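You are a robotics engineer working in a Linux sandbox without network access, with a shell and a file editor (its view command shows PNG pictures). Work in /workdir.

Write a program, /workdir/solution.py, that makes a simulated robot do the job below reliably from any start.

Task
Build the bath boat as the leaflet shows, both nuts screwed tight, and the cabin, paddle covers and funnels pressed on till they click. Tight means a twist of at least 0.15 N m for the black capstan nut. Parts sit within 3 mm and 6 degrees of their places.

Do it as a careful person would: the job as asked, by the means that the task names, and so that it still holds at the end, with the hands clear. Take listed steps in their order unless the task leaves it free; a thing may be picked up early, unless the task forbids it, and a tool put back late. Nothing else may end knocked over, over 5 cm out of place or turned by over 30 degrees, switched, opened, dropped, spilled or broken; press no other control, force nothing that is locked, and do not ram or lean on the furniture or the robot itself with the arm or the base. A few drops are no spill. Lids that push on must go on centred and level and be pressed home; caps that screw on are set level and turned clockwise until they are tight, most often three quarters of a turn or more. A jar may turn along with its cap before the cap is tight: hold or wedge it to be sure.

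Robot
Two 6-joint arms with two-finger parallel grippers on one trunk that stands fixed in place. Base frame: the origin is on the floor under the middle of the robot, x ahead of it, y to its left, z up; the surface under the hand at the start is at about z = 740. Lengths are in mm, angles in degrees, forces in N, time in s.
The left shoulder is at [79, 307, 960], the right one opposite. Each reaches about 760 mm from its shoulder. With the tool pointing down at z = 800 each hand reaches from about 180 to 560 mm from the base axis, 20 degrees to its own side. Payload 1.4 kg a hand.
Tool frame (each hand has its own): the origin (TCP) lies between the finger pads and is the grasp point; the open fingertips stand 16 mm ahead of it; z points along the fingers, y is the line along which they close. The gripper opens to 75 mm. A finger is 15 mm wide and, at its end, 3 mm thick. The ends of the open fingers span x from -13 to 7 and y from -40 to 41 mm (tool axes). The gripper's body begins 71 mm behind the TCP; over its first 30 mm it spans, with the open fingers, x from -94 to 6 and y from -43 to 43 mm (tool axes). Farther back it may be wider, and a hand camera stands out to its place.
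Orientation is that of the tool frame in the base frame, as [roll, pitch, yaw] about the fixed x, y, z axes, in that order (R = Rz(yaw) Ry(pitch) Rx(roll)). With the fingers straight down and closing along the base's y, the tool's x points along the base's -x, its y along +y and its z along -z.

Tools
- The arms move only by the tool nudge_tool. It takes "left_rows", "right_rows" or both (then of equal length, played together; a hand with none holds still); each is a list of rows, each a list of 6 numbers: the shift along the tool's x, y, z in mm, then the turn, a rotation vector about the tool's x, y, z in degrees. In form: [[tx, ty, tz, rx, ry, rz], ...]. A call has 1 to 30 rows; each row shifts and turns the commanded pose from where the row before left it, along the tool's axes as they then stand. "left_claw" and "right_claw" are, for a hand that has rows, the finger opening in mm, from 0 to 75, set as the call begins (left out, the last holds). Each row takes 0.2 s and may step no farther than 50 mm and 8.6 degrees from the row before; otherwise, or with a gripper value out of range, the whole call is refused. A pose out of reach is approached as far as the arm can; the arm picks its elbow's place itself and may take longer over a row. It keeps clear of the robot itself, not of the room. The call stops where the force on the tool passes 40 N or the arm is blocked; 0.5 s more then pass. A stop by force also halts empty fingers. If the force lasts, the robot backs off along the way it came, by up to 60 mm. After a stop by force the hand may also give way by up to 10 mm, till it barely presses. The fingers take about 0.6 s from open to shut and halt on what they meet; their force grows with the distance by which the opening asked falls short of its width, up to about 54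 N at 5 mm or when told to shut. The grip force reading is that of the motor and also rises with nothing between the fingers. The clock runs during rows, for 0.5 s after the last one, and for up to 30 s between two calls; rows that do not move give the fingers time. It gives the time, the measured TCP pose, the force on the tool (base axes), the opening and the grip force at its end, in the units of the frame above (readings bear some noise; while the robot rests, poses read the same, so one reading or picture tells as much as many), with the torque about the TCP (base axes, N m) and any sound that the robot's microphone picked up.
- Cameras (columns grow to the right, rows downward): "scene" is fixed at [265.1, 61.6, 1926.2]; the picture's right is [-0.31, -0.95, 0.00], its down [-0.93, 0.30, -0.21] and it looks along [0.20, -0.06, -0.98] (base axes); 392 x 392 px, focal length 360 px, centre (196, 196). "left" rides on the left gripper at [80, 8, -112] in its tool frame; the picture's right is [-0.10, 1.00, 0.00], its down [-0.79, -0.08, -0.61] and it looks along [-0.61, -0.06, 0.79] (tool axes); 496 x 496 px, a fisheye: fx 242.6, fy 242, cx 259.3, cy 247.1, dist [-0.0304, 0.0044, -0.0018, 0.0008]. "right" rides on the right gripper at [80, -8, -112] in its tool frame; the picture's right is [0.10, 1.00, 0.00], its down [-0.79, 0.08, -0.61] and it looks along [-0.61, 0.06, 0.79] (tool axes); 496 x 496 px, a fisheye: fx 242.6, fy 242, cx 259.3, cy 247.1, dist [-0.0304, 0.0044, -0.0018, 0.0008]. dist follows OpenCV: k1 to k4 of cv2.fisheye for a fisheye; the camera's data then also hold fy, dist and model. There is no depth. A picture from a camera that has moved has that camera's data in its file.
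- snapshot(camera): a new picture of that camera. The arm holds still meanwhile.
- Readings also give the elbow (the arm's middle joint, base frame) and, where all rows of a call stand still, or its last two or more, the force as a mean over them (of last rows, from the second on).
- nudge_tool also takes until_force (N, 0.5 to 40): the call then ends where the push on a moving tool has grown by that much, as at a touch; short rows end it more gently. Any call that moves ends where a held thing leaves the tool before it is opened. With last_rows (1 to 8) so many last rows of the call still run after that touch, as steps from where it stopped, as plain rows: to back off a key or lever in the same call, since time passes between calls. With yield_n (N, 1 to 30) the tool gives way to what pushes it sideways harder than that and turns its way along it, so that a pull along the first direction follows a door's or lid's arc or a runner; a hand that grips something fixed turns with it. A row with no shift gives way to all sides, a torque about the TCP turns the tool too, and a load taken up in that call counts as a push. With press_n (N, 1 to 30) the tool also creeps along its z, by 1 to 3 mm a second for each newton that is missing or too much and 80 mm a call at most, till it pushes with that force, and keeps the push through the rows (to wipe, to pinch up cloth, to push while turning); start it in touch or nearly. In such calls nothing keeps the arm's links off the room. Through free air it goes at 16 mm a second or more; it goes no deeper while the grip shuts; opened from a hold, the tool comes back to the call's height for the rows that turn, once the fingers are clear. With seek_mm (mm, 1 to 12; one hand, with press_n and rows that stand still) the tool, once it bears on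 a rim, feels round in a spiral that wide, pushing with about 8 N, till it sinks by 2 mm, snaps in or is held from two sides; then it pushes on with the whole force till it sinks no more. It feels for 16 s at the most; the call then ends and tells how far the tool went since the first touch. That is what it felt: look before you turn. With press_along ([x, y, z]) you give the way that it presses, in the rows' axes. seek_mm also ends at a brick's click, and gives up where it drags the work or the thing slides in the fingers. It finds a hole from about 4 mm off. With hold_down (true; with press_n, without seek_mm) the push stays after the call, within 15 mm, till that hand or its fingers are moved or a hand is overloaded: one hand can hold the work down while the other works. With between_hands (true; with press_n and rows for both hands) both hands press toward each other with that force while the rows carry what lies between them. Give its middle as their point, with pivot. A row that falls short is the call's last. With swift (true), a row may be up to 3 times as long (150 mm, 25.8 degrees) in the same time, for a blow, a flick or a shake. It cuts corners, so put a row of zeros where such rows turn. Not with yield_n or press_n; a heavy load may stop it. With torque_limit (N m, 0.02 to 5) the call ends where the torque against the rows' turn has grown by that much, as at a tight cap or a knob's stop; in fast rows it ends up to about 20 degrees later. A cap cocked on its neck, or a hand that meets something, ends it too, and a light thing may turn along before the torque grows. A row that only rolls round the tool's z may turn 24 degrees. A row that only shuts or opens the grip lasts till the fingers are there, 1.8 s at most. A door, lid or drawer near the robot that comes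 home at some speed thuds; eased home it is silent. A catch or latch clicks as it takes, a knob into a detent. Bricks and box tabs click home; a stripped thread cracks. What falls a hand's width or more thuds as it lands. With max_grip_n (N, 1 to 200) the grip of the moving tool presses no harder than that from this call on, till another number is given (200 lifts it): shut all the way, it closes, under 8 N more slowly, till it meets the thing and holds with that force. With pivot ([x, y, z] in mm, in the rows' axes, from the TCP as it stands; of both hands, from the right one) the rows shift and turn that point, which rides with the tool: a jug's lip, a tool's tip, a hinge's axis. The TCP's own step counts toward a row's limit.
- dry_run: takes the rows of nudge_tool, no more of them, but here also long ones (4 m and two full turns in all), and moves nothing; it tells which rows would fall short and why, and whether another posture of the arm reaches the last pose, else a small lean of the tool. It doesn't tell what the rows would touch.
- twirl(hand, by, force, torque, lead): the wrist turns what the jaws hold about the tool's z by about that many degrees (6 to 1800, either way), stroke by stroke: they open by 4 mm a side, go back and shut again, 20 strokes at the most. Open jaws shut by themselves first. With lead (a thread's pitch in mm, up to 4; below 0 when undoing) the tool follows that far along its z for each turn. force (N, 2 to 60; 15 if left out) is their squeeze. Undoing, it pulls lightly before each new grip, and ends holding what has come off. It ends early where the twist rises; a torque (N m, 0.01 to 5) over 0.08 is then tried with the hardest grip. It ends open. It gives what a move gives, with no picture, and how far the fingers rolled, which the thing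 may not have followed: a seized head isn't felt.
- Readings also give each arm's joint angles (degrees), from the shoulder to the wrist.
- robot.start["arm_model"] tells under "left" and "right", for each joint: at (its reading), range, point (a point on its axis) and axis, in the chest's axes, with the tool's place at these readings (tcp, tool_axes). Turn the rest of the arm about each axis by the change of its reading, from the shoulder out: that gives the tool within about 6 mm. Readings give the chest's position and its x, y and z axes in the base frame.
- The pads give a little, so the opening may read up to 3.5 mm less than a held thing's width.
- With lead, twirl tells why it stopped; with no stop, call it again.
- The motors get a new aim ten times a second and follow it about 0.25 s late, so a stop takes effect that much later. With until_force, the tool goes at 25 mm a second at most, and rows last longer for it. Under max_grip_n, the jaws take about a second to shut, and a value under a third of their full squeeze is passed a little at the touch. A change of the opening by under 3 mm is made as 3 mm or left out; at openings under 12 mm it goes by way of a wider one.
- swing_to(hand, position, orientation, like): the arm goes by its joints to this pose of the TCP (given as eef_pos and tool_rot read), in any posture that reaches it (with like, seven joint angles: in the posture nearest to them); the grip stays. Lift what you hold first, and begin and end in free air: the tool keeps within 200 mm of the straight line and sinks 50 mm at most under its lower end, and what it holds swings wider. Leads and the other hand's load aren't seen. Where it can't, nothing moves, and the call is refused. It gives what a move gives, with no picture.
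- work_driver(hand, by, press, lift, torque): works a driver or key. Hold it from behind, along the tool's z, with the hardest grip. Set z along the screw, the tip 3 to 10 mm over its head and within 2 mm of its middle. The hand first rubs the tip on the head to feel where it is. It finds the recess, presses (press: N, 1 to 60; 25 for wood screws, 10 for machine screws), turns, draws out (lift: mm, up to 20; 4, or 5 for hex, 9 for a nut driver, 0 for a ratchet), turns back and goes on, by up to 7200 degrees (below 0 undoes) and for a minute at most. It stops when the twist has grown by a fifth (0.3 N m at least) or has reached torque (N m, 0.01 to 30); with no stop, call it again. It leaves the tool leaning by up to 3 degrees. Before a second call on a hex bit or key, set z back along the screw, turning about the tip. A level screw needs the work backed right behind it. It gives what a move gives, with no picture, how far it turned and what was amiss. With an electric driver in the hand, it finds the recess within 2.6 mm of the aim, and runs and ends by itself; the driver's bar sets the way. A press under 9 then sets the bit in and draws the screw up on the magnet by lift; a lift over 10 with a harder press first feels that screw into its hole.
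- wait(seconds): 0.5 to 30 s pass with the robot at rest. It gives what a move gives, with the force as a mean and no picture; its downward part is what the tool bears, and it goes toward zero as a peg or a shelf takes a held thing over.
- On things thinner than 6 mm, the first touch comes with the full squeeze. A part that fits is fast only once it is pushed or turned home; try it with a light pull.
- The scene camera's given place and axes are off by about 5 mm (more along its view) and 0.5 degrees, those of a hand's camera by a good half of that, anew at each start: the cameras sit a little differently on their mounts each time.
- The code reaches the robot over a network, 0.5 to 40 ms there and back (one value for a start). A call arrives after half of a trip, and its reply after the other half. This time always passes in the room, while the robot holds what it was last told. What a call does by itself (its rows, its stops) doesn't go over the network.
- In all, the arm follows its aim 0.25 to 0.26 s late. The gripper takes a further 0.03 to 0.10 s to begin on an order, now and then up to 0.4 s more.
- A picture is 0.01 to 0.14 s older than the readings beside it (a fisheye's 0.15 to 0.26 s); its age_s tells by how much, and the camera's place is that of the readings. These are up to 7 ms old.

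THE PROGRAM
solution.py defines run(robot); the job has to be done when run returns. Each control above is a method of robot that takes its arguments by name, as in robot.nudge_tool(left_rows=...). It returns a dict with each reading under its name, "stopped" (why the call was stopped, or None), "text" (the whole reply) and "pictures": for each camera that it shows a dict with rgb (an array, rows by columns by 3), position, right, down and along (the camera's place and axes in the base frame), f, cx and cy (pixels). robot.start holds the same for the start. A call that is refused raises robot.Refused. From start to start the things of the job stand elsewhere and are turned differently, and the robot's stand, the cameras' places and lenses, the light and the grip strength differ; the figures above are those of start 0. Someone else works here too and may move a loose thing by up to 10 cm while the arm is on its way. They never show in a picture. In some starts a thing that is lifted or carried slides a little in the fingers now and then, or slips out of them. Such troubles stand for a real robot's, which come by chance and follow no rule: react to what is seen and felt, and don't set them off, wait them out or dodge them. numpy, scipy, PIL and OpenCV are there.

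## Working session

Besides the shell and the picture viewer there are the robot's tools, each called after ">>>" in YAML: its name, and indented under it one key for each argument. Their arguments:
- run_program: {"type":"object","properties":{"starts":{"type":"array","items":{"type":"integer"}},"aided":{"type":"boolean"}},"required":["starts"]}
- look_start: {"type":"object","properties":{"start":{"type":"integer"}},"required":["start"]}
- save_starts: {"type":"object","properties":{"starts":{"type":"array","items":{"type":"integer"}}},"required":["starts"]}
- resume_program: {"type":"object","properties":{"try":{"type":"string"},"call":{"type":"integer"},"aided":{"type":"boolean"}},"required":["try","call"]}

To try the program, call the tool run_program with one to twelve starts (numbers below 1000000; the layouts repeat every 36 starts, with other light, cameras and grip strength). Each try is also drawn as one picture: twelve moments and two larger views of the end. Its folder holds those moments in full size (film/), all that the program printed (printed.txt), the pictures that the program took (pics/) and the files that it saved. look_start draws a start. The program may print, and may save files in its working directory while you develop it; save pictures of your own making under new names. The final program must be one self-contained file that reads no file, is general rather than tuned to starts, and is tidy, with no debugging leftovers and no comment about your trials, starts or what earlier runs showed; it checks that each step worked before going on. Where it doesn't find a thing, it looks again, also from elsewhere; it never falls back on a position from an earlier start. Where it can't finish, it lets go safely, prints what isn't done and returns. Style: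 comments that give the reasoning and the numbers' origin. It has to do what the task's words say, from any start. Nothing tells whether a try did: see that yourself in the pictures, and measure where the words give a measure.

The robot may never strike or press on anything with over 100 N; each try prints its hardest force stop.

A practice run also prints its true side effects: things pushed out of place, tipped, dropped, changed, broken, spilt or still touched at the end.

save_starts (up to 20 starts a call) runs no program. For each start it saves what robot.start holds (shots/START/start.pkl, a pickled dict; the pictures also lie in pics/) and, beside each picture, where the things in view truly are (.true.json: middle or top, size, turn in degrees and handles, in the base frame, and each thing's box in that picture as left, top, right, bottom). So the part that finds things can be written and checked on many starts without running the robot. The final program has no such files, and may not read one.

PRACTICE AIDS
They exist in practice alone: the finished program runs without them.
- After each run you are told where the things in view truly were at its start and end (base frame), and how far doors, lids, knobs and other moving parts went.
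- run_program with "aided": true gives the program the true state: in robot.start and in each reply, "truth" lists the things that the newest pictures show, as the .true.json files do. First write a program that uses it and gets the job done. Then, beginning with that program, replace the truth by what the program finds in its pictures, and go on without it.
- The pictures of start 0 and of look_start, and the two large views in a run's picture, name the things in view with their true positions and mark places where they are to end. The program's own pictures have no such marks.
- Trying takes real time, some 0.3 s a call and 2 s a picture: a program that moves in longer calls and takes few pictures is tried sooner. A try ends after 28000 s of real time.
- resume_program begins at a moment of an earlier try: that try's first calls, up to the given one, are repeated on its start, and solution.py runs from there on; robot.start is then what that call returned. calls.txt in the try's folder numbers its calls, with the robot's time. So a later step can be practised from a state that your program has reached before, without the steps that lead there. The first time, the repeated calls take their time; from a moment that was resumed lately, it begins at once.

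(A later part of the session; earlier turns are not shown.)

```bash
cd /workdir; cat dev/lib.py; cat solution.py
```

```text
import numpy as np, pickle, os, cv2
from scipy.spatial.transform import Rotation as Rot
np.set_printoptions(precision=2, suppress=True, linewidth=160)
def rv(v): return Rot.from_rotvec(np.asarray(v,float),degrees=True).as_matrix()
def lg(R): return Rot.from_matrix(R).as_rotvec(degrees=True)
def mk(R=np.eye(3),p=(0,0,0)):
    T=np.eye(4);T[:3,:3]=R;T[:3,3]=p;return T
def inv(T): return mk(T[:3,:3].T,-T[:3,:3].T@T[:3,3])
def Rx(a): return rv([a,0,0])
def Ry(a): return rv([0,a,0])
def Rz(a): return rv([0,0,a])
def unit(v): v=np.asarray(v,float); return v/np.linalg.norm(v)
DOWN=np.diag([-1.,1,-1])
def pose(r,h): return mk(Rot.from_euler('xyz',r[h+'_tool_rot'],degrees=True).as_matrix(),r[h+'_eef_pos'])
J=[0,1,3,4,5,6]
class Kin:
    def __init__(s,start,h):
        m=start['arm_model'][h]; C=mk(np.array(start['chest axes']).T,start['chest position'])
        s.q0=np.array(m['at'])[J]; s.rng=np.array(m['range'])[J]
        s.pt=np.array(m['point'])[J]@C[:3,:3].T+C[:3,3]; s.ax=np.array([unit(a) for a in np.array(m['axis'])[J]@C[:3,:3].T])
        s.T0=C@mk(Rot.from_matrix(np.array(m['tool_axes']).T).as_matrix(),m['tcp'])
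    def fk(s,q,jac=False):
        T=np.eye(4);P=[];A=[]
        for i in range(6):
            P.append(T[:3,:3]@s.pt[i]+T[:3,3]);A.append(T[:3,:3]@s.ax[i])
            R=cv2.Rodrigues(s.ax[i]*np.radians(q[i]-s.q0[i]))[0]; T=T@mk(R,s.pt[i]-R@s.pt[i])
        T=T@s.T0
        if not jac: return T
        A=np.array(A);P=np.array(P)
        return T,np.vstack([np.cross(A,T[:3,3]-P).T*np.pi/180,A.T])
    def ik(s,T,q=None):
        q=np.array(s.q0 if q is None else q,float)
        for _ in range(60):
            F,Jm=s.fk(q,True); e=np.r_[T[:3,3]-F[:3,3],lg(T[:3,:3]@F[:3,:3].T)]
            if np.abs(e).max()<1e-3: return q,True
            W=np.array([1,1,1,3,3,3.]); A=Jm*W[:,None]
            d=np.linalg.solve(A.T@A+0.01*np.eye(6),A.T@(e*W)); q=q+d*min(1,20/np.abs(d).max())
        return q,False
    def margin(s,q): return float(np.min(np.minimum(q-s.rng[:,0],s.rng[:,1]-q)))
class Arm:
    def __init__(s,robot,h,st=None):
        s.rb=robot;s.h=h;s.r=robot.start;s.k=Kin(st or robot.start,h);s.cmd=pose(s.r,h);s.log=[];s.pics=[]
    @property
    def T(s): return pose(s.r,s.h)
    @property
    def q(s): return np.array(s.r[s.h+'_joint angles'])[J]
    def rows(s,Ts,**kw):
        for i in range(0,len(Ts),30):
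            rows=[];c=s.cmd
            for T in Ts[i:i+30]:
                D=inv(c)@T;rows.append([float(x) for x in np.r_[D[:3,3],lg(D[:3,:3])]]);c=T
            k={(s.h+'_claw' if a=='claw' else a):b for a,b in kw.items()}
            s.r=s.rb.nudge_tool(**{s.h+'_rows':rows},**k);s.cmd=c
            s.log.append((c.copy(),{a:b for a,b in s.r.items() if a!='pictures'}))
            if s.r['stopped']: print('STOP',s.r['stopped']); s.cmd=s.T; break
        return s.r
    def line(s,T,step=40,ang=8,**kw):
        A=s.cmd;w=lg(T[:3,:3]@A[:3,:3].T);d=T[:3,3]-A[:3,3]
        n=max(1,int(np.ceil(max(np.linalg.norm(d)/step,np.linalg.norm(w)/ang))))
        return s.rows([mk(rv(w*i/n)@A[:3,:3],A[:3,3]+d*i/n) for i in range(1,n+1)],**kw)
    def joint(s,T,**kw):
        q0,_=s.k.ik(s.cmd,s.q);q1,ok=s.k.ik(T,q0)
        if not ok or s.k.margin(q1)<0: print('unreachable',q1,ok); return None
        n=1
        while True:
            Ts=[s.k.fk(q0+(q1-q0)*i/n) for i in range(n+1)]
            if all(np.linalg.norm(a[:3,3]-b[:3,3])<45 and np.linalg.norm(lg(a[:3,:3].T@b[:3,:3]))<8.3 for a,b in zip(Ts,Ts[1:])): break
            n+=1
        return s.rows(Ts[1:],**kw)
    def snap(s,tag='',cam=None):
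        s.r=s.rb.wait(seconds=0.5)
        p=s.rb.snapshot(camera=cam or s.h)['pictures'][cam or s.h]
        p=dict(p);p['T']=s.T;p['q']=s.q;p['tag']=tag;p['hand']=s.h;p['grip']=s.r[s.h+'_grip_width']
        s.pics.append(p);return p
    def save(s):
        pickle.dump((s.log,s.pics),open(s.h+'.pkl','wb'))
def look_pose(cam,target,yaw=0,off=20,h='right'):
    """tool pose with camera at cam, target 'off' degrees from the tool z toward the fingers"""
    d=unit(np.array(target,float)-cam); hz=Rz(yaw)@np.array([1.,0,0])
    y=unit(np.cross([0,0,1],hz)); y=unit(y-d*(y@d)); x=np.cross(y,d)
    R=np.c_[x,y,d]@Ry(off)
    return mk(R,np.array(cam)-R@np.array([80,-8 if h=='right' else 8,-112.]))
def best_view(k,h,target,n,dist,q0,aim=(0,0,1.),cost=None):
    from scipy.optimize import minimize
    c=np.array([80,-8 if h=='right' else 8,-112.]);aim=unit(aim)
    def f(q):
        T=k.fk(q);C=T[:3,:3]@c+T[:3,3];d=target-C;L=np.linalg.norm(d)
        e=(T[:3,:3]@aim)@d/L
        return ((L-dist)/30)**2+400*(1-e)+ 10*(1+d@n/L)+ (cost(T,q) if cost else 0)
    r=minimize(f,q0,bounds=[(a+4,b-4) for a,b in k.rng+np.array([[0,0],[0,0],[10,0],[0,0],[0,0],[0,0]])],method='SLSQP',options=dict(ftol=1e-9,maxiter=300,eps=1e-3))
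    return k.fk(r.x),r.x,r.fun
def proj(p,X):
    X=np.asarray(X,float)-p['position'];x,y,z=X@p['right'],X@p['down'],X@p['along']
    if 'dist' not in p: return np.stack([p['cx']+p['f']*x/z,p['cy']+p['f']*y/z],-1)
    r=np.hypot(x,y)+1e-9;th=np.arctan2(r,z);k=p['dist'];t2=th*th
    d=th*(1+t2*(k[0]+t2*(k[1]+t2*(k[2]+t2*k[3]))))/r
    return np.stack([p['cx']+p['f']*x*d,p['cy']+p['fy']*y*d],-1)
def ray(p,uv):
    uv=np.asarray(uv,float)
    x=(uv[...,0]-p['cx'])/p['f'];y=(uv[...,1]-p['cy'])/p.get('fy',p['f'])
    if 'dist' in p:
        rd=np.hypot(x,y)+1e-9;th=rd.copy();k=p['dist']
        for _ in range(8): t2=th*th;th=rd/(1+t2*(k[0]+t2*(k[1]+t2*(k[2]+t2*k[3]))))
        x,y,z=x*np.sin(th)/rd,y*np.sin(th)/rd,np.cos(th)
    else: z=np.ones_like(x)
    r=x[...,None]*p['right']+y[...,None]*p['down']+z[...,None]*p['along']
    return r/np.linalg.norm(r,axis=-1,keepdims=True)
def virt(p,target,up=(0,0,1),half=70,N=500):
    d=np.array(target,float)-p['position'];L=np.linalg.norm(d);d/=L;r=unit(np.cross(d,up));dn=np.cross(d,r)
    g=np.linspace(-half,half,N);X=np.array(target)+g[None,:,None]*r+g[:,None,None]*dn
    m=proj(p,X).astype(np.float32);return cv2.remap(p['rgb'],m[...,0],m[...,1],cv2.INTER_LANCZOS4)
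def grid(ims,n):
    ims=list(ims)
    while len(ims)%n: ims.append(np.zeros_like(ims[0]))
    return np.vstack([np.hstack(ims[i:i+n]) for i in range(0,len(ims),n)])
def out(im,name='m'): cv2.imwrite(f'/workdir/tmp/{name}.png',np.ascontiguousarray(im[:,:,::-1]))
import json
def truth(s):
    th={}
    for c in ['scene','left','right']:
        for t in json.load(open(f'/workdir/shots/{s}/pics/000_{c}.true.json'))['things']: th[(t['name'],tuple(t['centre']))]=t
    return [th[k] for k in sorted(th)]
HANDPTS=np.array([[x,y,16] for x in(-13,7) for y in(-41,41)]+[[x,y,-71] for x in(-94,6) for y in(-45,45)]+[[80+a,b,-112+c] for a in(-20,25) for b in(-28,28) for c in(-25,22)],float)
def jpath(A,qs,**kw):
    q0,_=A.k.ik(A.cmd,A.q);Ts=[]
    for q1 in qs:
        n=1
        while True:
            P=[A.k.fk(q0+(q1-q0)*i/n) for i in range(n+1)]
            if all(np.linalg.norm(a[:3,3]-b[:3,3])<45 and np.linalg.norm(lg(a[:3,:3].T@b[:3,:3]))<8.3 for a,b in zip(P,P[1:])): break
            n+=1
        Ts+=P[1:];q0=q1
    return A.rows(Ts,**kw)
def survey(A,t,az,el,dist,floor,tag):
    n=Rz(az)@np.array([np.cos(np.radians(el)),0,np.sin(np.radians(el))]);t=np.array(t,float)
    best=None
    for r in (-90,0,90):
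        c=lambda T,q:np.sum(np.maximum(0,floor-(HANDPTS@T[2,:3]+T[2,3]))**2)/4+40*(1+unit(t-T[:3,:3]@[80,0,-112]-T[:3,3])@n)+max(0,170-T[0,3])**2/10+max(0,q[2]-140)**2
        x=best_view(A.k,A.h,t,n,dist,np.array([0,50,70,40,90,r*1.]),aim=(-0.05,0,1),cost=c)
        if best is None or x[2]<best[2]: best=x
    T,q,f=best;up=np.array([0,-14,0,0,0,0.])
    q0,_=A.k.ik(A.cmd,A.q)
    jpath(A,[q0+up,q+up,q]);p=A.snap(tag);p['target']=t;print(tag,az,el,q,round(f,1),np.linalg.norm(p['position']-t))
def swing(A,T,q=None):
    kw={} if q is None else dict(like=[float(x) for x in np.insert(q,2,0)])
    A.r=A.rb.swing_to(hand=A.h,position=[float(x) for x in T[:3,3]],orientation=[float(x) for x in Rot.from_matrix(T[:3,:3]).as_euler('xyz',degrees=True)],**kw);A.cmd=T.copy()
    A.log.append((T.copy(),{a:b for a,b in A.r.items() if a!='pictures'}))
def survey2(A,t,az,el,dist,floor,tag):
    n=Rz(az)@np.array([np.cos(np.radians(el)),0,np.sin(np.radians(el))]);t=np.array(t,float)
    best=None
    for r in (-90,0,90):
        c=lambda T,q:np.sum(np.maximum(0,floor-(HANDPTS@T[2,:3]+T[2,3]))**2)/4+40*(1+unit(t-T[:3,:3]@[80,0,-112]-T[:3,3])@n)+np.sum(np.maximum(0,170-(HANDPTS@T[0,:3]+T[0,3]))**2)/10+max(0,q[2]-130)**2
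        x=best_view(A.k,A.h,t,n,dist,np.array([0,50,70,40,90,r*1.]),aim=(-0.25,0,1),cost=c)
        if best is None or x[2]<best[2]: best=x
    T,q,f=best;up=np.array([0,-14,0,0,0,0.])
    q0,_=A.k.ik(A.cmd,A.q)
    try:
        jpath(A,[q0+up]);swing(A,A.k.fk(q+up),q+up);jpath(A,[q])
    except A.rb.Refused as e: print('refused',e);return
    p=A.snap(tag);p['target']=t;print(tag,round(az),el,q,round(f,1),round(np.linalg.norm(p['position']-t)),round(np.linalg.norm(A.T[:3,3]-T[:3,3])))
import sys;sys.path.insert(0,'/workdir/dev')
from lib import *
def run(robot):
    L=Arm(robot,'left');R=Arm(robot,'right')
    try: go(robot,L,R)
    except Exception as e: print(repr(e))
    L.save();R.save()
def go(robot,L,R):
    rng=np.random.default_rng(1)
    t=[t for t in robot.start['truth'] if t['name'].endswith('hull')][0];c=np.array(t['centre'])
    L.joint(mk(DOWN,[300,330,980]));R.joint(mk(DOWN,[300,-330,980]))
    for A in (L,R):
        sg=1 if A is L else -1
        qs=[]
        while len(qs)<36:
            q=np.array([rng.uniform(-10,60),rng.uniform(5,80),rng.uniform(20,128),rng.uniform(-20,84),rng.uniform(55,125),rng.uniform(-112,112)])
            T=A.k.fk(q);H=HANDPTS@T[:3,:3].T+T[:3,3];C=T[:3,:3]@[80,0,-112]+T[:3,3];d=T[:3,:3].T@(c-C)
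            if H[:,2].min()<835 or H[:,0].min()<180 or H[:,0].max()>640 or (H[:,1]*sg).min()<-130 or np.linalg.norm(d)>300: continue
            if abs(np.degrees(np.arctan2(d[1],d[2])))>20 or not -30<np.degrees(np.arctan2(d[0],d[2]))<-2: continue
            qs.append(q)
        qs.sort(key=lambda q:q[5]);up=np.array([0,-8,0,0,0,0.])
        for q in qs:
            q0,_=A.k.ik(A.cmd,A.q)
            try: swing(A,A.k.fk(q+up),q+up)
            except robot.Refused as e: print(e);continue
            w=rng.choice([-2.5,2.5],6)*[1,.6,.6,1,1,1];w[1]=-abs(w[1]) if rng.random()<.5 else 1.2
            jpath(A,[q+w,q]);p=A.snap('rand');p['w']=w;p['cmd']=A.cmd.copy();p['r']=A.r['text']
        # per joint sweeps
        T=mk(Rz(-sg*35)@Ry(-15)@DOWN,c+[40,sg*10,100]);q,_=A.k.ik(T,np.array([30,40,80,50,90,0.]));swing(A,T,q)
        for j in range(6):
            for a in (3,2,1.5,1,0,-1,-3,-2,-1.5,-1,0,1):
                qq=q.copy();qq[j]+=a*(0.6 if j<3 else 1.3);A.rows([A.k.fk(qq)]);p=A.snap(f'sweep{j}');p['qc']=qq
            A.rows([A.k.fk(q)])
        for g in (60,45,30,15,0,75):
            A.rows([A.cmd]*5,claw=g);A.snap(f'grip{g}')
        A.line(mk(A.cmd[:3,:3],A.cmd[:3,3]+[0,0,80]));swing(A,mk(DOWN,[300,sg*330,980]))
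    swing(L,mk(Rz(-75)@Ry(-60)@DOWN,[330,70,880]))
    for yaw in (0,45,90,-20):
        for g in (75,20):
            try: swing(R,mk(Rz(yaw)@DOWN,[350,-50,850]))
            except robot.Refused as e: print(yaw,e);continue
            R.rows([R.cmd]*4,claw=g);L.r=R.r;p=L.snap(f'finger{yaw}_{g}');p['other']=pose(L.r,'right');p['og']=L.r['right_grip_width']
```

```bash
cd /workdir; cat src/a_geometry.py; cat src/c_vision.py
```

```text
import cv2
import numpy as np
from scipy.spatial.transform import Rotation

# ------------------------------------------------------------------ geometry
# Poses are 4 x 4 matrices in mm. A twist is (shift in mm, rotation vector in degrees).

RAD = np.pi / 180
UP = np.array([0.0, 0.0, 1.0])


def unit(v):
    v = np.asarray(v, float)
    return v / (np.linalg.norm(v, axis=-1, keepdims=True) + 1e-12)


def rot(vector):
    return cv2.Rodrigues(np.asarray(vector, float) * RAD)[0]


def rotvec(R):
    return Rotation.from_matrix(R[:3, :3]).as_rotvec(degrees=True)


def frame(R=None, p=(0, 0, 0)):
    T = np.eye(4)
    if R is not None:
        T[:3, :3] = R[:3, :3]
    T[:3, 3] = p
    return T


def shift(x=0.0, y=0.0, z=0.0):
    return frame(None, (x, y, z))


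def turn(x=0.0, y=0.0, z=0.0):
    return frame(rot((x, y, z)))


def inv(T):
    return frame(T[:3, :3].T, -T[:3, :3].T @ T[:3, 3])


def apply(T, points):
    return np.asarray(points, float) @ T[:3, :3].T + T[:3, 3]


def twisted(T, twist):
    """T, shifted and turned about its own origin along the outer frame's axes."""
    return frame(rot(twist[3:]) @ T[:3, :3], T[:3, 3] + twist[:3])


def twist_to(A, B):
    return np.r_[B[:3, 3] - A[:3, 3], rotvec(B[:3, :3] @ A[:3, :3].T)]


def raised(T, height):
    return shift(z=height) @ T


def heading(v):
    return np.degrees(np.arctan2(v[1], v[0]))


def wrap(angle):
    return (angle + 180) % 360 - 180


def angle_between(a, b):
    return np.degrees(np.arccos(np.clip(unit(a) @ unit(b), -1, 1)))


def cross(a, b):
    return np.stack([a[..., 1] * b[..., 2] - a[..., 2] * b[..., 1], a[..., 2] * b[..., 0] - a[..., 0] * b[..., 2],
                     a[..., 0] * b[..., 1] - a[..., 1] * b[..., 0]], -1)


# -------------------------------------------------------------------- shapes

(TABLE, BLUE, BROWN, ORANGE, YELLOW, TEAL, GREEN, RED, PURPLE, WHITE, CREAM, STEEL, BLACK, WOOD, PANE,
 STRIPED, HAND) = range(17)
UNKNOWN = -1


class Shape:
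    """A union of convex solids. A hole cuts the solids that were added before it.

    Besides the solids (for ray casting) it holds points along its sharp edges and
    along the axes of its round parts, from which the outline in a picture follows.
    """

    def __init__(self, spacing=1.0):
        self.spacing = spacing
        self.solids, self.edges, self.tubes, self.corners = [], [], [], []

    def _along(self, a, b):
        n = max(1, int(round(np.linalg.norm(b - a) / self.spacing)))
        return np.c_[a + np.outer((np.arange(n) + 0.5) / n, b - a), np.tile(unit(b - a), (n, 1))]

    def loft(self, low, high, colour, T=np.eye(4)):
        """The convex solid between two polygons with matching corners."""
        low, high = apply(T, low), apply(T, high)
        middle = np.r_[low, high].mean(0)
        n = len(low)
        faces = [low[:3], high[:3]] + [(low[i - 1], low[i], (high[i - 1] + high[i]) / 2) for i in range(n)]
        planes = []
        for a, b, c in faces:
            normal = unit(np.cross(b - a, c - a))
            normal = normal * np.sign(normal @ (a - middle))
            planes.append(np.r_[normal, normal @ a])
        self.solids.append((np.array(planes), None, colour))
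        for i in range(n):
            self.edges += [self._along(low[i - 1], low[i]), self._along(high[i - 1], high[i]),
                           self._along(low[i], high[i])]
        if colour is not None:
            self.corners += [low, high]
        return self

    def prism(self, outline, z0, z1, colour, T=np.eye(4)):
        return self.loft([(x, y, z0) for x, y in outline], [(x, y, z1) for x, y in outline], colour, T)

    def box(self, x0, x1, y0, y1, z0, z1, colour, T=np.eye(4)):
        return self.prism([(x0, y0), (x1, y0), (x1, y1), (x0, y1)], z0, z1, colour, T)

    def cylinder(self, x, y, radius, z0, z1, colour, T=np.eye(4), outlined=True):
        a, b = apply(T, [(x, y, z0), (x, y, z1)])
        axis = unit(b - a)
        self.solids.append((np.array([np.r_[axis, axis @ b], np.r_[-axis, -axis @ a]]), np.r_[a, axis, radius], colour))
        n = max(12, int(round(2 * np.pi * radius / self.spacing)))
        phi = (np.arange(n) + 0.5) * 2 * np.pi / n
        out = np.c_[np.cos(phi), np.sin(phi), 0 * phi] @ T[:3, :3].T
        if outlined:
            self.edges += [np.c_[end + radius * out, np.cross(axis, out)] for end in (a, b)]
        if colour is not None:
            self.corners += [end + radius * out[::max(1, n // 12)] for end in (a, b)]
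            if outlined:
                line = self._along(a, b)
                self.tubes.append(np.c_[line, np.full(len(line), radius)])
        return self

    def torus(self, radius, thickness, z, colour):
        for angle in range(0, 360, 20):
            self.cylinder(radius, 0, thickness - 0.15, -2.6, 2.6, colour, shift(z=z) @ turn(z=angle) @ turn(x=90), False)
        phi = np.linspace(0, 2 * np.pi, 90, endpoint=False)
        self.tubes.append(np.c_[radius * np.cos(phi), radius * np.sin(phi), 0 * phi + z,
                                -np.sin(phi), np.cos(phi), 0 * phi, 0 * phi + thickness])
        return self

    def finish(self, prune=True):
        self.planes = np.vstack([s[0] for s in self.solids])
        self.first = np.cumsum([0] + [len(s[0]) for s in self.solids[:-1]])
        self.round = [i for i, s in enumerate(self.solids) if s[1] is not None]
        self.axes = np.array([self.solids[i][1] for i in self.round]).reshape(-1, 7)
        self.colours = np.array([UNKNOWN if s[2] is None else s[2] for s in self.solids])
        self.holes = np.flatnonzero(self.colours == UNKNOWN)
        self.corners = np.vstack(self.corners)
        self.low, self.high = self.corners.min(0), self.corners.max(0)
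        self.middle = (self.low + self.high) / 2
        self.radius = np.linalg.norm(self.corners - self.middle, axis=1).max()
        self.tubes = np.vstack(self.tubes) if self.tubes else np.zeros((0, 7))
        self.edges = np.vstack(self.edges) if self.edges else np.zeros((0, 6))
        # Probe round each edge: it is real unless the material there is absent, solid or flat.
        tangent = self.edges[:, 3:]
        u = unit(cross(tangent, np.array([[0.31, 0.53, 0.79]])))
        v = cross(tangent, u)
        ring = np.array([self.material(self.edges[:, :3] + 0.2 * (np.cos(a) * u + np.sin(a) * v))
                         for a in np.arange(16) * np.pi / 8])
        filled = (ring != UNKNOWN).sum(0)
        painted = (np.where(ring == UNKNOWN, 99, ring).min(0) != ring.max(0)) & (filled > 0)
        real = (filled > 0) & (filled < 16) & ((filled != 8) | painted)
        self.concave = (filled > 8) & ~painted
        if prune:
            self.edges, self.concave = self.edges[real], self.concave[real]
        self.real = real
        return self

    def material(self, points):
        """The colour at each point, UNKNOWN outside."""
        inside = np.maximum.reduceat(points @ self.planes[:, :3].T - self.planes[:, 3], self.first, axis=1) < 0
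        for i, (*a, radius) in zip(self.round, self.axes):
            inside[:, i] &= np.linalg.norm(cross(points - a[:3], np.array([a[3:]])), axis=1) < radius
        last = inside.shape[1] - 1 - np.argmax(inside[:, ::-1], axis=1)
        return np.where(inside.any(1), self.colours[last], UNKNOWN)

    def cast(self, origin, rays):
        """Distance to the first surface along each unit ray, and the colour there."""
        slope = rays @ self.planes[:, :3].T
        slope[np.abs(slope) < 1e-9] = 1e-9
        t = (self.planes[:, 3] - self.planes[:, :3] @ origin) / slope
        near = np.maximum.reduceat(np.where(slope < 0, t, 0), self.first, axis=1)
        far = np.minimum.reduceat(np.where(slope > 0, t, np.inf), self.first, axis=1)
        if self.round:
            axis = self.axes[:, 3:6]
            offset = origin - self.axes[:, :3]
            offset = offset - axis * (offset * axis).sum(1, keepdims=True)
            a, b = 1 - (rays @ axis.T) ** 2 + 1e-9, rays @ offset.T
            disc = b * b - a * ((offset ** 2).sum(1) - self.axes[:, 6] ** 2)
            root = np.sqrt(np.maximum(disc, 0))
            near[:, self.round] = np.maximum(near[:, self.round], (-b - root) / a)
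            far[:, self.round] = np.where(disc > 0, np.minimum(far[:, self.round], (-b + root) / a), -1)
        hit = near.copy()
        for h in list(self.holes) * (2 if len(self.holes) > 1 else 1):
            part = hit[:, :h]
            np.copyto(part, far[:, h:h + 1], where=(part >= near[:, h:h + 1] - 1e-6) & (part < far[:, h:h + 1]))
        hit[hit >= far] = np.inf
        hit[:, self.holes] = np.inf
        which = hit.argmin(1)
        distance = hit[np.arange(len(rays)), which]
        return distance, np.where(np.isfinite(distance), self.colours[which], UNKNOWN)

    def outline(self, eye, stride=1):
        """Candidate edge points and tangents as seen from eye: sharp edges and the limbs of round parts."""
        centre, tangent, radius = self.tubes[::stride, :3], self.tubes[::stride, 3:6], self.tubes[::stride, 6:]
        to_eye = eye - centre
        to_eye = to_eye - tangent * (to_eye * tangent).sum(1, keepdims=True)
        lean = np.minimum(radius / (np.linalg.norm(to_eye, axis=1, keepdims=True) + 1e-9), 1)
        to_eye = unit(to_eye)
        side = cross(tangent, to_eye) * np.sqrt(1 - lean ** 2)
        limbs = [centre + radius * (lean * to_eye + sign * side) for sign in (1, -1)]
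        return (np.vstack([self.edges[::stride, :3]] + limbs), np.vstack([self.edges[::stride, 3:], tangent, tangent]),
                np.r_[self.concave[::stride], np.zeros(2 * len(centre), bool)])


def cast_scene(bodies, rays):
    """Ray casting from the camera's origin into bodies, a list of (shape, pose in the camera's frame)."""
    distance, colour, owner = np.full(len(rays), np.inf), np.full(len(rays), UNKNOWN), np.full(len(rays), -1)
    for k, (shape, T) in enumerate(bodies):
        middle = apply(T, shape.middle)
        close = np.flatnonzero(middle @ middle - np.maximum(rays @ middle, 0) ** 2 < (shape.radius + 1) ** 2)
        if len(close):
            d, c = shape.cast(-T[:3, :3].T @ T[:3, 3], rays[close] @ T[:3, :3])
            nearer = d < distance[close]
            i = close[nearer]
            distance[i], colour[i], owner[i] = d[nearer], c[nearer], k
    return distance, colour, owner
from a_geometry import *

# -------------------------------------------------------------------- vision

TABLE_Z = 740.0
TABLE_RGB = np.array([170.0, 150.0, 123.0])   # pictures are scaled so that the table has this colour

# Per colour: chroma (red - green, blue - green, both over the brightness), its spread,
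# and the range of brightness relative to the table's.
PAINT = {
    TABLE: ((0.135, -0.18), 0.05, (0.3, 1.5)), BLUE: ((-0.45, 0.68), 0.2, (0.1, 1.2)),
    BROWN: ((0.6, -0.42), 0.1, (0.15, 1.1)), ORANGE: ((0.88, -0.55), 0.14, (0.25, 1.3)),
    YELLOW: ((0.36, -0.9), 0.14, (0.3, 1.4)), TEAL: ((-0.9, -0.18), 0.2, (0.1, 1.1)),
    GREEN: ((-0.8, -0.85), 0.2, (0.12, 1.2)), RED: ((1.55, -0.1), 0.25, (0.15, 1.2)),
    PURPLE: ((0.52, 0.85), 0.2, (0.15, 1.0)), WHITE: ((0.06, -0.08), 0.05, (0.45, 1.8)),
    CREAM: ((0.12, -0.24), 0.06, (0.4, 1.7)), STEEL: ((0.06, -0.08), 0.05, (0.35, 1.5)),
    BLACK: ((0.06, -0.06), 0.12, (0.03, 0.48)), WOOD: ((0.42, -0.36), 0.08, (0.2, 1.2)),
    PANE: ((-0.25, 0.15), 0.25, (0.08, 0.6)), HAND: ((0.06, -0.06), 0.12, (0.03, 0.5)),
}
SATURATED = (BLUE, BROWN, ORANGE, YELLOW, TEAL, GREEN, RED, PURPLE)


def chroma(rgb):
    light = rgb.mean(-1) + 3
    return (rgb[..., 0] - rgb[..., 1]) / light, (rgb[..., 2] - rgb[..., 1]) / light, light / TABLE_RGB.mean()


def likeness(features, colour):
    """0 to 1: how well pixels match a colour. Sheen pales a saturated colour towards grey."""
    if colour == STRIPED:
        return np.maximum(likeness(features, RED), likeness(features, WHITE))
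    u, v, light = features
    (cu, cv), spread, (darkest, brightest) = PAINT[colour]
    amount = 1.0
    if colour in SATURATED:
        amount = np.clip((u * cu + v * cv) / (cu * cu + cv * cv), 0.6, 1.35)
    off = ((u - amount * cu) ** 2 + (v - amount * cv) ** 2) / spread ** 2
    off = off + (np.maximum(np.maximum(darkest - light, light - brightest), 0) / 0.08) ** 2
    return 1 / (1 + off * off / 8)


class Picture:
    """One picture with its lens. self.T is the camera's pose (x right, y down, z ahead)."""

    def __init__(self, data):
        self.focal = np.array([data['f'], data.get('fy', data['f'])], float)
        self.centre = np.array([data['cx'], data['cy']], float)
        self.dist = np.array(data['dist'], float) if 'dist' in data else None
        axes = Rotation.from_matrix(np.c_[data['right'], data['down'], data['along']]).as_matrix()
        self.T = frame(axes, data['position'])
        self.raw = np.asarray(data['rgb'])
        self.size = self.raw.shape[0]
        self.rgb = self.raw.astype(np.float32) * (TABLE_RGB / self.table_colour()).astype(np.float32)
        self.maps = {}

    def table_colour(self):
        pixels = self.raw[::4, ::4].reshape(-1, 3).astype(float)
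        u, v, light = chroma(pixels)
        guess = np.array(PAINT[TABLE][0])
        for radius in (0.12, 0.07, 0.05):
            near = (np.hypot(u - guess[0], v - guess[1]) < radius) & (light > 0.45)
            if near.sum() < 200:
                return TABLE_RGB
            guess = np.array([np.median(u[near]), np.median(v[near])])
        return np.median(pixels[near], axis=0)

    def project(self, X):
        """Pixels of points given in the camera's frame."""
        if self.dist is None:
            return self.centre + self.focal * X[..., :2] / np.maximum(X[..., 2:], 1e-3)
        r = np.hypot(X[..., 0], X[..., 1]) + 1e-9
        theta = np.arctan2(r, X[..., 2])
        t2, k = np.minimum(theta * theta, 2), self.dist
        return self.centre + self.focal * X[..., :2] * (theta * (1 + t2 * (k[0] + t2 * (k[1] + t2 * (k[2] + t2 * k[3])))) / r)[..., None]

    def rays(self, pixels):
        xy = (np.asarray(pixels, float) - self.centre) / self.focal
        if self.dist is None:
            return unit(np.concatenate([xy, np.ones_like(xy[..., :1])], -1))
        bent = np.linalg.norm(xy, axis=-1, keepdims=True) + 1e-9
        theta, k = bent, self.dist
        for _ in range(5):
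            t2 = theta * theta
            theta = bent / (1 + t2 * (k[0] + t2 * (k[1] + t2 * (k[2] + t2 * k[3]))))
        return np.concatenate([xy * np.sin(theta) / bent, np.cos(theta)], -1)

    def shows(self, pixels, margin=5):
        inside = (pixels.min(-1) > margin) & (pixels.max(-1) < self.size - 1 - margin)
        if self.dist is not None:
            inside &= np.linalg.norm(pixels - self.centre, axis=-1) < 252 - margin   # the fisheye's circle
        return inside

    def sample(self, pixels, image=None):
        flat = pixels.reshape(len(pixels), -1, 2).astype(np.float32)
        image = self.rgb if image is None else image
        values = cv2.remap(image, flat, None, cv2.INTER_LINEAR, borderMode=cv2.BORDER_REPLICATE)
        return values.reshape(pixels.shape[:-1] + image.shape[2:])

    def likeness(self, colour):
        if colour not in self.maps:
            if 'chroma' not in self.maps:
                self.maps['chroma'] = chroma(cv2.GaussianBlur(self.rgb, (0, 0), 0.7))
            self.maps[colour] = likeness(self.maps['chroma'], colour).astype(np.float32)
        return self.maps[colour]


class Edges:
    """The edge points of a shape that a picture should show, with the colours on both sides."""

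    def __init__(self, picture, shape, T, others=(), spacing=1.5):
        scale = picture.focal[0] / max(np.linalg.norm(apply(T, shape.middle)), 90)
        stride = max(1, int(spacing / (scale * shape.spacing)))
        point, tangent, concave = shape.outline(-T[:3, :3].T @ T[:3, 3], stride)
        P = apply(T, point)
        keep = picture.shows(picture.project(P)) & (P[:, 2] > 5)
        bodies = [(shape, T)] + list(others)
        distance = np.linalg.norm(P, axis=1)
        keep[keep] = cast_scene(bodies, unit(P[keep]))[0] > distance[keep] - 0.7
        point, tangent, concave, P, distance = point[keep], tangent[keep], concave[keep], P[keep], distance[keep]
        pixel = picture.project(P)
        along = picture.project(P + 0.1 * tangent @ T[:3, :3].T) - pixel
        length = np.linalg.norm(along, axis=1) * 10 * shape.spacing * stride
        normal = unit(along)[:, ::-1] * [1, -1]
        sides = picture.rays(np.r_[pixel - 1.2 * normal, pixel + 1.2 * normal])
        depth, colour, owner = (x.reshape(2, -1) for x in cast_scene(bodies, sides))
        # Drop points that something nearer borders on, and those that aren't on this shape's skin.
        keep = ~((owner > 0) & (depth < distance - 2)).any(0) & (owner == 0).any(0)
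        self.index = np.flatnonzero(keep)
        self.point, self.tangent, self.colour = point[keep], tangent[keep], colour[:, keep]
        self.border = self.colour[0] != self.colour[1]
        self.weight = (np.minimum(length, 6) * np.where(concave, 0.25, 1))[keep] * np.where(self.border, 1, 0.6)
        self.place(picture, T)

    def place(self, picture, T):
        P, tangent = apply(T, self.point), self.tangent @ T[:3, :3].T
        self.pixel = picture.project(P)
        self.normal = unit(picture.project(P + 0.1 * tangent) - self.pixel)[:, ::-1] * [1, -1]
        across = unit(cross(P, tangent))
        gain = 10 * ((picture.project(P + 0.1 * across) - self.pixel) * self.normal).sum(1, keepdims=True)
        self.jacobian = gain * np.c_[across, cross(P - T[:3, 3], across) * RAD]

    def search(self, picture, reach):
        """For each point, the offset (px) of the best edge along its normal and a 0 to 1 trust in it."""
        step = 0.5 if reach < 5 else 1.0
        lag = int(round(2 / step))
        s = np.arange(-int(reach / step) - lag, int(reach / step) + lag + 1) * step
        line = self.pixel[:, None] + s[:, None] * self.normal[:, None]
        aside = 0.7 * self.normal[:, None, ::-1] * [1, -1]
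        profile = (picture.sample(line + aside) + picture.sample(line - aside)) / 2
        features = chroma(profile)
        like = np.zeros((2,) + profile.shape[:2])
        for colour in set(self.colour.ravel()) - {UNKNOWN}:
            rows = (self.colour == colour).any(0)
            match = np.zeros(profile.shape[:2])
            match[rows] = likeness([f[rows] for f in features], colour)
            for side in (0, 1):
                like[side] += match * (self.colour[side] == colour)[:, None]
                free = (self.colour[side] == UNKNOWN) & (self.colour[1 - side] == colour)
                like[side][free] = 1 - (0.85 if colour in SATURATED else 0.5) * match[free]
        fits = (0.08 + like[0][:, :-2 * lag]) * (0.08 + like[1][:, 2 * lag:])
        # Shadow and shading scale a colour. The direction in colour space that best tells the two sides
        # apart (Fisher's) therefore discounts both, and a shadow beside an edge doesn't shift it.
        before, after = profile[:, :-2 * lag], profile[:, 2 * lag:]
        direction = after - before
        spread_a, spread_b = 0.1 * before, 0.1 * after
        noise = 5.0 ** 2
        aa, bb, ab = noise + (spread_a ** 2).sum(-1), noise + (spread_b ** 2).sum(-1), (spread_a * spread_b).sum(-1)
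        da, db, det = (direction * spread_a).sum(-1), (direction * spread_b).sum(-1), aa * bb - ab * ab
        direction = (direction - spread_a * ((bb * da - ab * db) / det)[..., None]
                     - spread_b * ((aa * db - ab * da) / det)[..., None]) / noise
        direction /= np.sqrt(np.maximum((direction * (after - before)).sum(-1), 1e-6))[..., None]
        half = max(1, lag // 2)
        slope = profile[:, 2 * half:] - profile[:, :-2 * half]
        n = fits.shape[1]
        left, mid, right = ((slope[:, lag - half + k:lag - half + k + n] * direction).sum(-1) for k in (-1, 0, 1))
        peak = (mid >= left) & (mid > right) & (mid > 0)
        strength = np.where(peak, mid * mid / (mid * mid + np.where(self.border, 1.0, 0.25)[:, None]), 0) * fits
        s = s[lag:-lag]
        best = np.argmax(strength * np.exp(-0.5 * (s / (0.7 * reach)) ** 2), axis=1)
        rows = np.arange(len(best))
        left, mid, right = left[rows, best], mid[rows, best], right[rows, best]
        fraction = np.clip(0.5 * (right - left) / np.maximum(2 * mid - left - right, 1e-6), -0.5, 0.5)
        return s[best] + step * fraction, np.minimum(strength[rows, best], 1)


class Fit:
    """A pose in the camera's frame, its information matrix and the share of the outline that matched."""

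    def __init__(self, T, information, score, length):
        self.T, self.information, self.score, self.length = T, information, score, length


def fit_pose(picture, shape, T, prior, others=(), reaches=(6, 4, 2.5, 2), anchor=None, spacing=1.5):
    """Pull a shape's outline onto the picture's edges. prior is the information that ties it to anchor."""
    anchor = T if anchor is None else anchor
    edges = None
    for k, reach in enumerate(reaches):
        if edges is None or k == len(reaches) - 1 or moved > 1.5:
            edges, moved = Edges(picture, shape, T, others, spacing if reach < 5 else max(spacing, 3)), 0
        else:
            edges.place(picture, T)
        if len(edges.point) < 8:
            return Fit(T, np.zeros((6, 6)), 0.0, 0.0)
        offset, trust = edges.search(picture, reach)
        if reach > 5:   # from afar only borders between colours can be told apart
            trust = trust * edges.border
        J, step = edges.jacobian, np.zeros(6)
        for width in np.geomspace(0.6 * reach, max(0.45, 0.18 * reach), 6):
            # Edge errors are about 0.4 px and alike over some 8 px of outline.
            weight = edges.weight * trust / (1 + ((offset - J @ step) / width) ** 2) ** 1.5 / (8 * 0.4 ** 2)
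            information = (J.T * weight) @ J
            step = np.linalg.solve(information + prior + 1e-6 * np.eye(6),
                                   J.T @ (weight * offset) + prior @ twist_to(T, anchor))
        moved += np.abs(J @ step).max()
        T = twisted(T, step)
    good = trust * np.exp(-0.5 * ((offset - J @ step) / 0.7) ** 2)
    weight = edges.weight * np.where(edges.border, 1, 0.35)
    return Fit(T, information, float(weight @ good / weight.sum()), float(weight.sum()))


def slide_match(picture, shape, T, reach, others=()):
    """Slide the outline over the colour map by up to reach px; returns the best score and the pose for it."""
    edges = Edges(picture, shape, T, others, 4)
    use = edges.border
    if use.sum() < 6:
        return -1.0, T
    step = 1 if reach < 10 else 2
    grid = np.stack(np.meshgrid(*[np.arange(-reach, reach + 1, step)] * 2), -1).reshape(-1, 2)
    total = np.zeros(len(grid))
    for side, sign in ((0, -1), (1, 1)):
        for colour in set(edges.colour[side][use]) - {UNKNOWN}:
            rows = use & (edges.colour[side] == colour)
            at, out = edges.pixel[rows, None] + grid, 1.8 * sign * edges.normal[rows, None]
            like = picture.likeness(colour)
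            total += edges.weight[rows] @ (picture.sample(at + out, like) - picture.sample(at - out, like))
    total /= edges.weight[use].sum()
    best = np.argmax(total - 0.1 * (grid ** 2).sum(1) / reach ** 2)
    here = edges.pixel[use].mean(0)
    a, b = picture.rays(np.array([here, here + grid[best]]))
    return float(total[best]), frame(rot(np.cross(a, b) / RAD)) @ T
```

```bash
cd /workdir; cat dev/shapes_param.py dev/vis.py dev/armfit.py dev/measure.py; ls start0/pics runs/009_start2
```

```text
# parametric shapes for measuring
import sys;sys.path.insert(0,'/workdir/src')
from a_geometry import *
def mirror(h): return h+[(x,-y) for x,y in h[::-1] if y!=0]
def inset(poly,d):
    P=np.array(poly,float);n=len(P);c=P.mean(0);L=[]
    for i in range(n):
        t=unit(P[i]-P[i-1]);m=np.array([t[1],-t[0]]);m*=np.sign(m@(P[i]-c));L.append((m,m@P[i]-d))
    return [tuple(np.linalg.solve([L[i][0],L[(i+1)%n][0]],[L[i][1],L[(i+1)%n][1]])) for i in range(n)]
def plan(p): return mirror([(-150,p['w']),(p['x1'],p['w']),(p['x2'],p['y2']),(p['x3'],p['y3']),(150,0)])
def hull(p):
    s=Shape(1.5);o=plan(p);H=p['H'];F=p['floor']
    s.prism(o,0,H,BLUE).box(p['bx'],-150,-p['bw'],p['bw'],p['bz'],p['bt'],BLUE).prism(inset(o,p['wall']),F,H,None)
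    s.box(p['sx0'],p['sx1'],-p['sw'],p['sw'],p['bz'],p['bt'],None)
    for a,b in((p['w']-p['wall'],p['w']),(-p['w'],p['wall']-p['w'])): s.box(p['n0'],p['n1'],a,b,p['nz'],H,None)
    s.box(p['c0']-p['cw'],p['c1']+p['cw'],-p['cy']-p['cw'],p['cy']+p['cw'],F,p['cz'],BLUE).box(p['c0'],p['c1'],-p['cy'],p['cy'],F,p['cz'],None)
    for x in (p['p0'],p['p1']): s.cylinder(x,0,p['pr'],F,p['pz'],BLUE).cylinder(x,0,p['tr'],p['pz'],p['tz'],BLUE)
    return s
def deck(p):
    s=Shape(1.5);t=p['t'];s.prism(plan(p),0,t,BROWN).box(p['b0'],p['b1'],-p['bw'],p['bw'],t,p['bz'],BROWN)
    s.cylinder(p['rx'],0,p['rr'],t,p['rz'],BROWN).cylinder(p['mx'],0,p['mr'],t,p['mz'],BROWN).cylinder(p['mx'],0,p['mi'],t,p['mz'],None)
    for x in (p['g0'],p['g1']):
        for y in(-p['gy'],p['gy']): s.cylinder(x,y,p['gr'],t,p['gz'],BROWN)
    for x in (p['p0'],p['p1']): s.cylinder(x,0,p['hr'],0,t,None)
    return s
def roof(p):
    s=Shape();s.box(-53,53,-p['w'],p['w'],0,p['t'],TEAL).box(p['b0'],p['b1'],-p['bw'],p['bw'],p['t'],p['bz'],TEAL)
    for x in (p['p0'],p['p1']): s.cylinder(x,0,p['hr'],0,p['t'],None)
    return s
def cabin(p):
    s=Shape();w=p['w'];s.box(-47,47,-w,w,0,p['H'],WHITE).box(-47+p['wall'],47-p['wall'],-w+p['wall'],w-p['wall'],0,p['H']-3,None)
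    for x in (p['p0'],p['p1']): s.cylinder(x,0,p['pr'],p['H'],p['pz'],WHITE)
    for i in range(-2,3):
        for a in (90,-90): s.cylinder(0,0,p['wr'],w,w+0.3,PANE,shift(p['wx']+i*p['wd'],0,p['wz'])@turn(x=a))
    return s
def cover(p,col=GREEN):
    s=Shape();s.box(-p['l'],p['l'],p['y0'],p['y1'],0,p['H'],col)
    s.prism([(-31,0),(-p['a1'],p['z1']),(-p['a2'],p['z2']),(p['a2'],p['z2']),(p['a1'],p['z1']),(31,0)],18.25,-p['y0'],col,turn(x=90))
    return s
def nut(p): return Shape().cylinder(0,0,p['r'],0,19,BLACK).cylinder(0,0,p['h'],0,19,None)
def ring(p): return Shape().torus(17.5-p['t'],p['t'],p['t'],STRIPED)
def funnel(p): return Shape().cylinder(0,0,p['r'],0,p['b'],YELLOW).cylinder(0,0,p['r'],p['b'],42,BLACK).cylinder(0,0,p['h'],0,42,None)
def bar(p): return Shape().box(-25,25,-p['w'],p['w'],0,p['H'],STEEL)
def rudder(p): return Shape().box(-p['bl'],p['bl'],-p['bw'],p['bw'],0,p['z'],YELLOW).box(-p['l'],p['l'],-p['w'],p['w'],p['z'],47,YELLOW)
def wheelhouse(p):
    s=Shape();w=p['w'];s.box(-w,w,-w,w,0,p['z'],CREAM).box(-15.5,15.5,-15.5,15.5,p['z'],p['H'],CREAM)
    for a in range(4): s.box(w,w+0.3,-p['pw'],p['pw'],p['p0'],p['p1'],PANE,turn(z=90*a))
    return s
def mast(p):
    return Shape().cylinder(0,0,p['r'],p['zb'],p['z2'],WHITE).cylinder(0,0,8,p['z0'],p['z1'],PURPLE).cylinder(0,0,p['kr'],p['z2'],p['z3'],YELLOW,outlined=False)
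def wheels(p):
    s=Shape();T=turn(x=90);s.cylinder(0,0,p['ar'],-41,41,ORANGE,T).cylinder(0,0,p['hr'],-p['hl'],p['hl'],ORANGE,T)
    for a in(90,-90): s.cylinder(0,0,24,p['d0'],p['d1'],ORANGE,turn(x=a))
    return s
PAR=dict(
 hull=dict(w=37,x1=85,x2=115,y2=28,x3=137,y3=14,H=38,wall=4,floor=4,bx=-184,bw=6,bz=24,bt=38,sx0=-179,sx1=-155,sw=2.5,n0=-14,n1=-6,nz=28,c0=15,c1=67,cy=10,cw=2.5,cz=10,p0=-90,p1=84,pr=7,pz=38,tr=4,tz=60),
 deck=dict(w=37,x1=85,x2=115,y2=28,x3=137,y3=14,t=4,b0=-42,b1=42,bw=15,bz=16,rx=-125,rr=5,rz=20,mx=118,mr=7.5,mz=21,mi=4.3,g0=-28,g1=8,gy=29,gr=3,gz=12,p0=-90,p1=84,hr=4.5),
 roof=dict(w=24,t=4,b0=19,b1=41,bw=11,bz=16,p0=-30,p1=-3,hr=4.5),
 cabin=dict(w=19.5,H=36,wall=3,p0=-30,p1=-3,pr=3.7,pz=53,wr=4,wx=0,wd=17,wz=25),
 cover=dict(l=30,y0=4,y1=18.25,H=14,a1=24,z1=11,a2=10,z2=18),
 nut=dict(r=12.3,h=4),ring=dict(t=5),funnel=dict(r=10.5,b=33,h=4.2),bar=dict(w=9,H=20),
 rudder=dict(bl=11,bw=2,z=35,l=14,w=7),wheelhouse=dict(w=14,z=25,H=28,pw=9,p0=13,p1=21),
 mast=dict(r=3.7,zb=14,z0=43,z1=55,z2=70,z3=77,kr=5),wheels=dict(ar=3.5,hr=7,hl=13,d0=39,d1=42))
import sys;sys.path[:0]=['/workdir/src','/workdir/dev']
from c_vision import *
import pickle,json,time
np.set_printoptions(precision=2, suppress=True, linewidth=170)
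def overlay(pic,items,N=400,centre=None,half=None,others=(),res=False):
    Es=[Edges(pic,s,T,[x for x in list(items)+list(others) if x[0] is not s or x[1] is not T],1.0) for s,T in items]
    if centre is None:
        px=np.vstack([e.pixel for e in Es]+([] if len(Es[0].pixel) else [np.array([[0,0],[495,495.]])]));centre=(px.min(0)+px.max(0))/2;half=(px.max(0)-px.min(0)).max()/2+10
    k=N/(2*half);M=np.array([[k,0,N/2-k*centre[0]],[0,k,N/2-k*centre[1]]])
    im=cv2.warpAffine(np.clip(pic.rgb*1.15,0,255).astype(np.uint8),M,(N,N),flags=cv2.INTER_CUBIC)
    for e in Es:
        for p,b in zip(e.pixel@M[:,:2].T+M[:,2],e.border):
            x,y=int(round(p[0])),int(round(p[1]))
            if 0<=x<N and 0<=y<N: im[y,x]=(255,0,255) if b else (0,255,255)
    return im
def grid(ims,n):
    ims=list(ims)
    while len(ims)%n: ims.append(np.zeros_like(ims[0]))
    return np.vstack([np.hstack(ims[i:i+n]) for i in range(0,len(ims),n)])
def out(im,name='m'): cv2.imwrite(f'/workdir/tmp/{name}.png',np.ascontiguousarray(im[:,:,::-1]))
def label(im,t): cv2.putText(im,t,(3,14),0,0.45,(255,255,0),1,cv2.LINE_AA);return im
def truth(s):
    th={}
    for c in ['scene','left','right']:
        for t in json.load(open(f'/workdir/shots/{s}/pics/000_{c}.true.json'))['things']: th[(t['name'],tuple(t['centre']))]=t
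    return [th[k] for k in sorted(th)]
from vis import *
import shapes_param as sp, lib, boot
from scipy.optimize import least_squares
def arms(k,q):
    """gravity moment arms (mm) about each joint of hand com, wrist point, elbow point"""
    T=np.eye(4);P=[];A=[]
    for i in range(6):
        P.append(apply(T,k.pt[i]));A.append(T[:3,:3]@k.ax[i]);R=rot(k.ax[i]*(q[i]-k.q0[i]));T=T@frame(R,k.pt[i]-R@k.pt[i])
    T=T@k.T0;P=np.array(P);A=np.array(A)
    m=lambda X:-np.cross(A,X-P)[:,2]
    return m(apply(T,[-44,0,-120])),m(P[3]),m(P[2]),-np.cross(A,T[:3,0])[:,2]*10
def feats(k,q):
    h,w,e,c=arms(k,q);F=np.zeros((6,9))
    F[1,0]=h[1];F[1,1]=e[1];F[2,2]=h[2];F[2,3]=w[2];F[3,4]=h[3];F[4,5]=h[4];F[5,6]=c[5];F[3,7]=c[3];F[1,8]=w[1]
    return F/100
if __name__=='__main__':
  data,PAR=pickle.load(open('/workdir/tmp/meas.pkl','rb'))
  for run,h,s in (('007_start3','left',3),('006_start2','right',2)):
    k=lib.Kin(pickle.load(open(f'/workdir/shots/{s}/start.pkl','rb')),h);obs=[];objs={}
    for n in ('hull','roof','cover'):
        for x in data[n]:
            if x['run']!=run or x['score']<(0.7): continue
            shape=getattr(sp,n)(PAR[n],**x['kw']).finish();C0=Picture(x['p']).T
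            if n in('nut','ring','funnel'): continue
            Ws=boot.true_poses(x['t'],shape);W=min(Ws,key=lambda W:np.linalg.norm(twist_to(W,C0@x['T'])[3:]))
            o=objs.setdefault(str(x['t']['centre']),len(objs))
            obs.append((x,W,o,inv(x['p']['T'])@C0,feats(k,x['p']['q']),np.linalg.cholesky(np.linalg.inv(np.linalg.inv(x['info']+1e-3*np.eye(6))+np.diag([.3]*3+[.2]*3)**2)).T,n))
    def pred(v,x,W,o,M,F):
        q=x['p']['q'];T=k.fk(q+v[:6]+F@v[12:21])@inv(k.fk(q))@x['p']['T']
        d=v[21+3*o:24+3*o];return inv(T@twisted(M,v[6:12]))@twisted(W,np.r_[d[0],d[1],0,0,0,d[2]])
    def res(v): return np.concatenate([L@twist_to(pred(v,x,W,o,M,F),x['T']) for x,W,o,M,F,L,n in obs]+[v[:6]/3,v[6:9]/2.5,v[9:12]/.3,v[12:21]/1,v[21:]/.4])
    r=least_squares(res,np.zeros(21+3*len(objs)),loss='soft_l1');v=r.x
    print(run,len(obs),'off',v[:6],'mount',v[6:12],'comp',v[12:21])
    for x,W,o,M,F,L,n in obs: print(n,x['p']['q'].round(),'raw',twist_to(pred(v*0,x,W,o,M,F),x['T']).round(1),'res',twist_to(pred(v,x,W,o,M,F),x['T']).round(1))
    pickle.dump(v,open(f'/workdir/tmp/arm_{run}.pkl','wb'))
from vis import *
import shapes_param as sp, os
from scipy.spatial import cKDTree
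def variants(n,P,kw):
    f=getattr(sp,n);base=f(P,**kw).finish();V=[]
    for k in P:
        for e in (1e-3,-1e-3):
            Q=dict(P);Q[k]+=e;s=f(Q,**kw)
            s.edges=np.vstack(s.edges) if s.edges else np.zeros((0,6));s.tubes=np.vstack(s.tubes) if s.tubes else np.zeros((0,7))
            if len(s.edges)==len(base.real) and len(s.tubes)==len(base.tubes): break
        s.edges=s.edges[base.real];s.concave=base.concave;V.append((s,e))
    return base,V
def measure(n,P,D,sched,fixed=(),minscore=0.0,prior=np.diag([.01]*3+[.05]*3)):
    P={k:float(v) for k,v in P.items()};keys=list(P)
    for x in D: x.setdefault('pic',Picture(x['p']))
    for reach in sched:
        cache={};H=np.diag([1e6 if k in fixed else 0.3 for k in keys]);g=np.zeros(len(keys));back=[]
        for x in D:
            kk=str(x['kw'])
            if kk not in cache: cache[kk]=variants(n,P,x['kw'])
            base,V=cache[kk];pic=x['pic'];oth=x['others'](x) if 'others' in x else ()
            f=fit_pose(pic,base,x['T'],prior,oth,reaches=(reach,min(reach,2.5)));x['T']=T=f.T;x['score']=f.score;x['info']=f.information
            if f.score<minscore: continue
            e=Edges(pic,base,T,oth,1.0)
            if len(e.point)<10: continue
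            off,tr=e.search(pic,reach);eye=-T[:3,:3].T@T[:3,3];p0=base.outline(eye)[0];idx=cKDTree(p0).query(e.point)[1]
            Jp=np.array([((((s.outline(eye)[0][idx]-p0[idx])/eps)@T[:3,:3].T)*e.jacobian[:,:3]).sum(1) for s,eps in V]).T
            w=e.weight*tr/(1+(off/(0.4*reach))**2)**1.5/(8*.16);J=e.jacobian
            A=np.linalg.inv((J.T*w)@J+prior);B=(J.T*w)@Jp;b=J.T@(w*off)
            H=H+(Jp.T*w)@Jp-B.T@A@B;g=g+Jp.T@(w*off)-B.T@A@b;back.append((x,A,B,b))
        d=np.linalg.solve(H,g)
        for k,v in zip(keys,d): P[k]+=v
        for x,A,B,b in back: x['T']=twisted(x['T'],A@(b-B@d))
    sd=np.sqrt(np.diag(np.linalg.inv(H)))
    print(n,' '.join(f'{k}={P[k]:.2f}'+(f'({s:.1f})' if s>0.15 else '') for k,s in zip(keys,sd)));print('  ',np.array([x['score'] for x in D]))
    return P
def save(data,PAR):
    for d in data.values():
        for x in d: x.pop('pic',0)
    pickle.dump((data,PAR),open('/workdir/tmp/meas.pkl','wb'))
if __name__=='__main__':
    data=pickle.load(open('/workdir/tmp/boot.pkl','rb'));PAR=dict(sp.PAR)
    PAR['hull'].update(p1=79,c0=9,c1=62);PAR['deck'].update(p1=79,mx=115)
    for n in data:
        if n in('cabin',): continue
        PAR[n]=measure(n,PAR[n],data[n],(7,6,5,4,4,3,3,2,2),minscore=0.45 if n in('hull','deck') else 0.2,fixed=dict(hull=['w'],deck=['w'],roof=[],nut=[],ring=[],wheels=['d0'],mast=['zb','z3','kr']).get(n,[]))
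    save(data,PAR)
runs/009_start2:
calls.txt
film
film.png
left.pkl
pics
printed.txt
right.pkl
solution.py

start0/pics:
000_left.json
000_left.png
000_right.json
000_right.png
000_scene.json
000_scene.png
```

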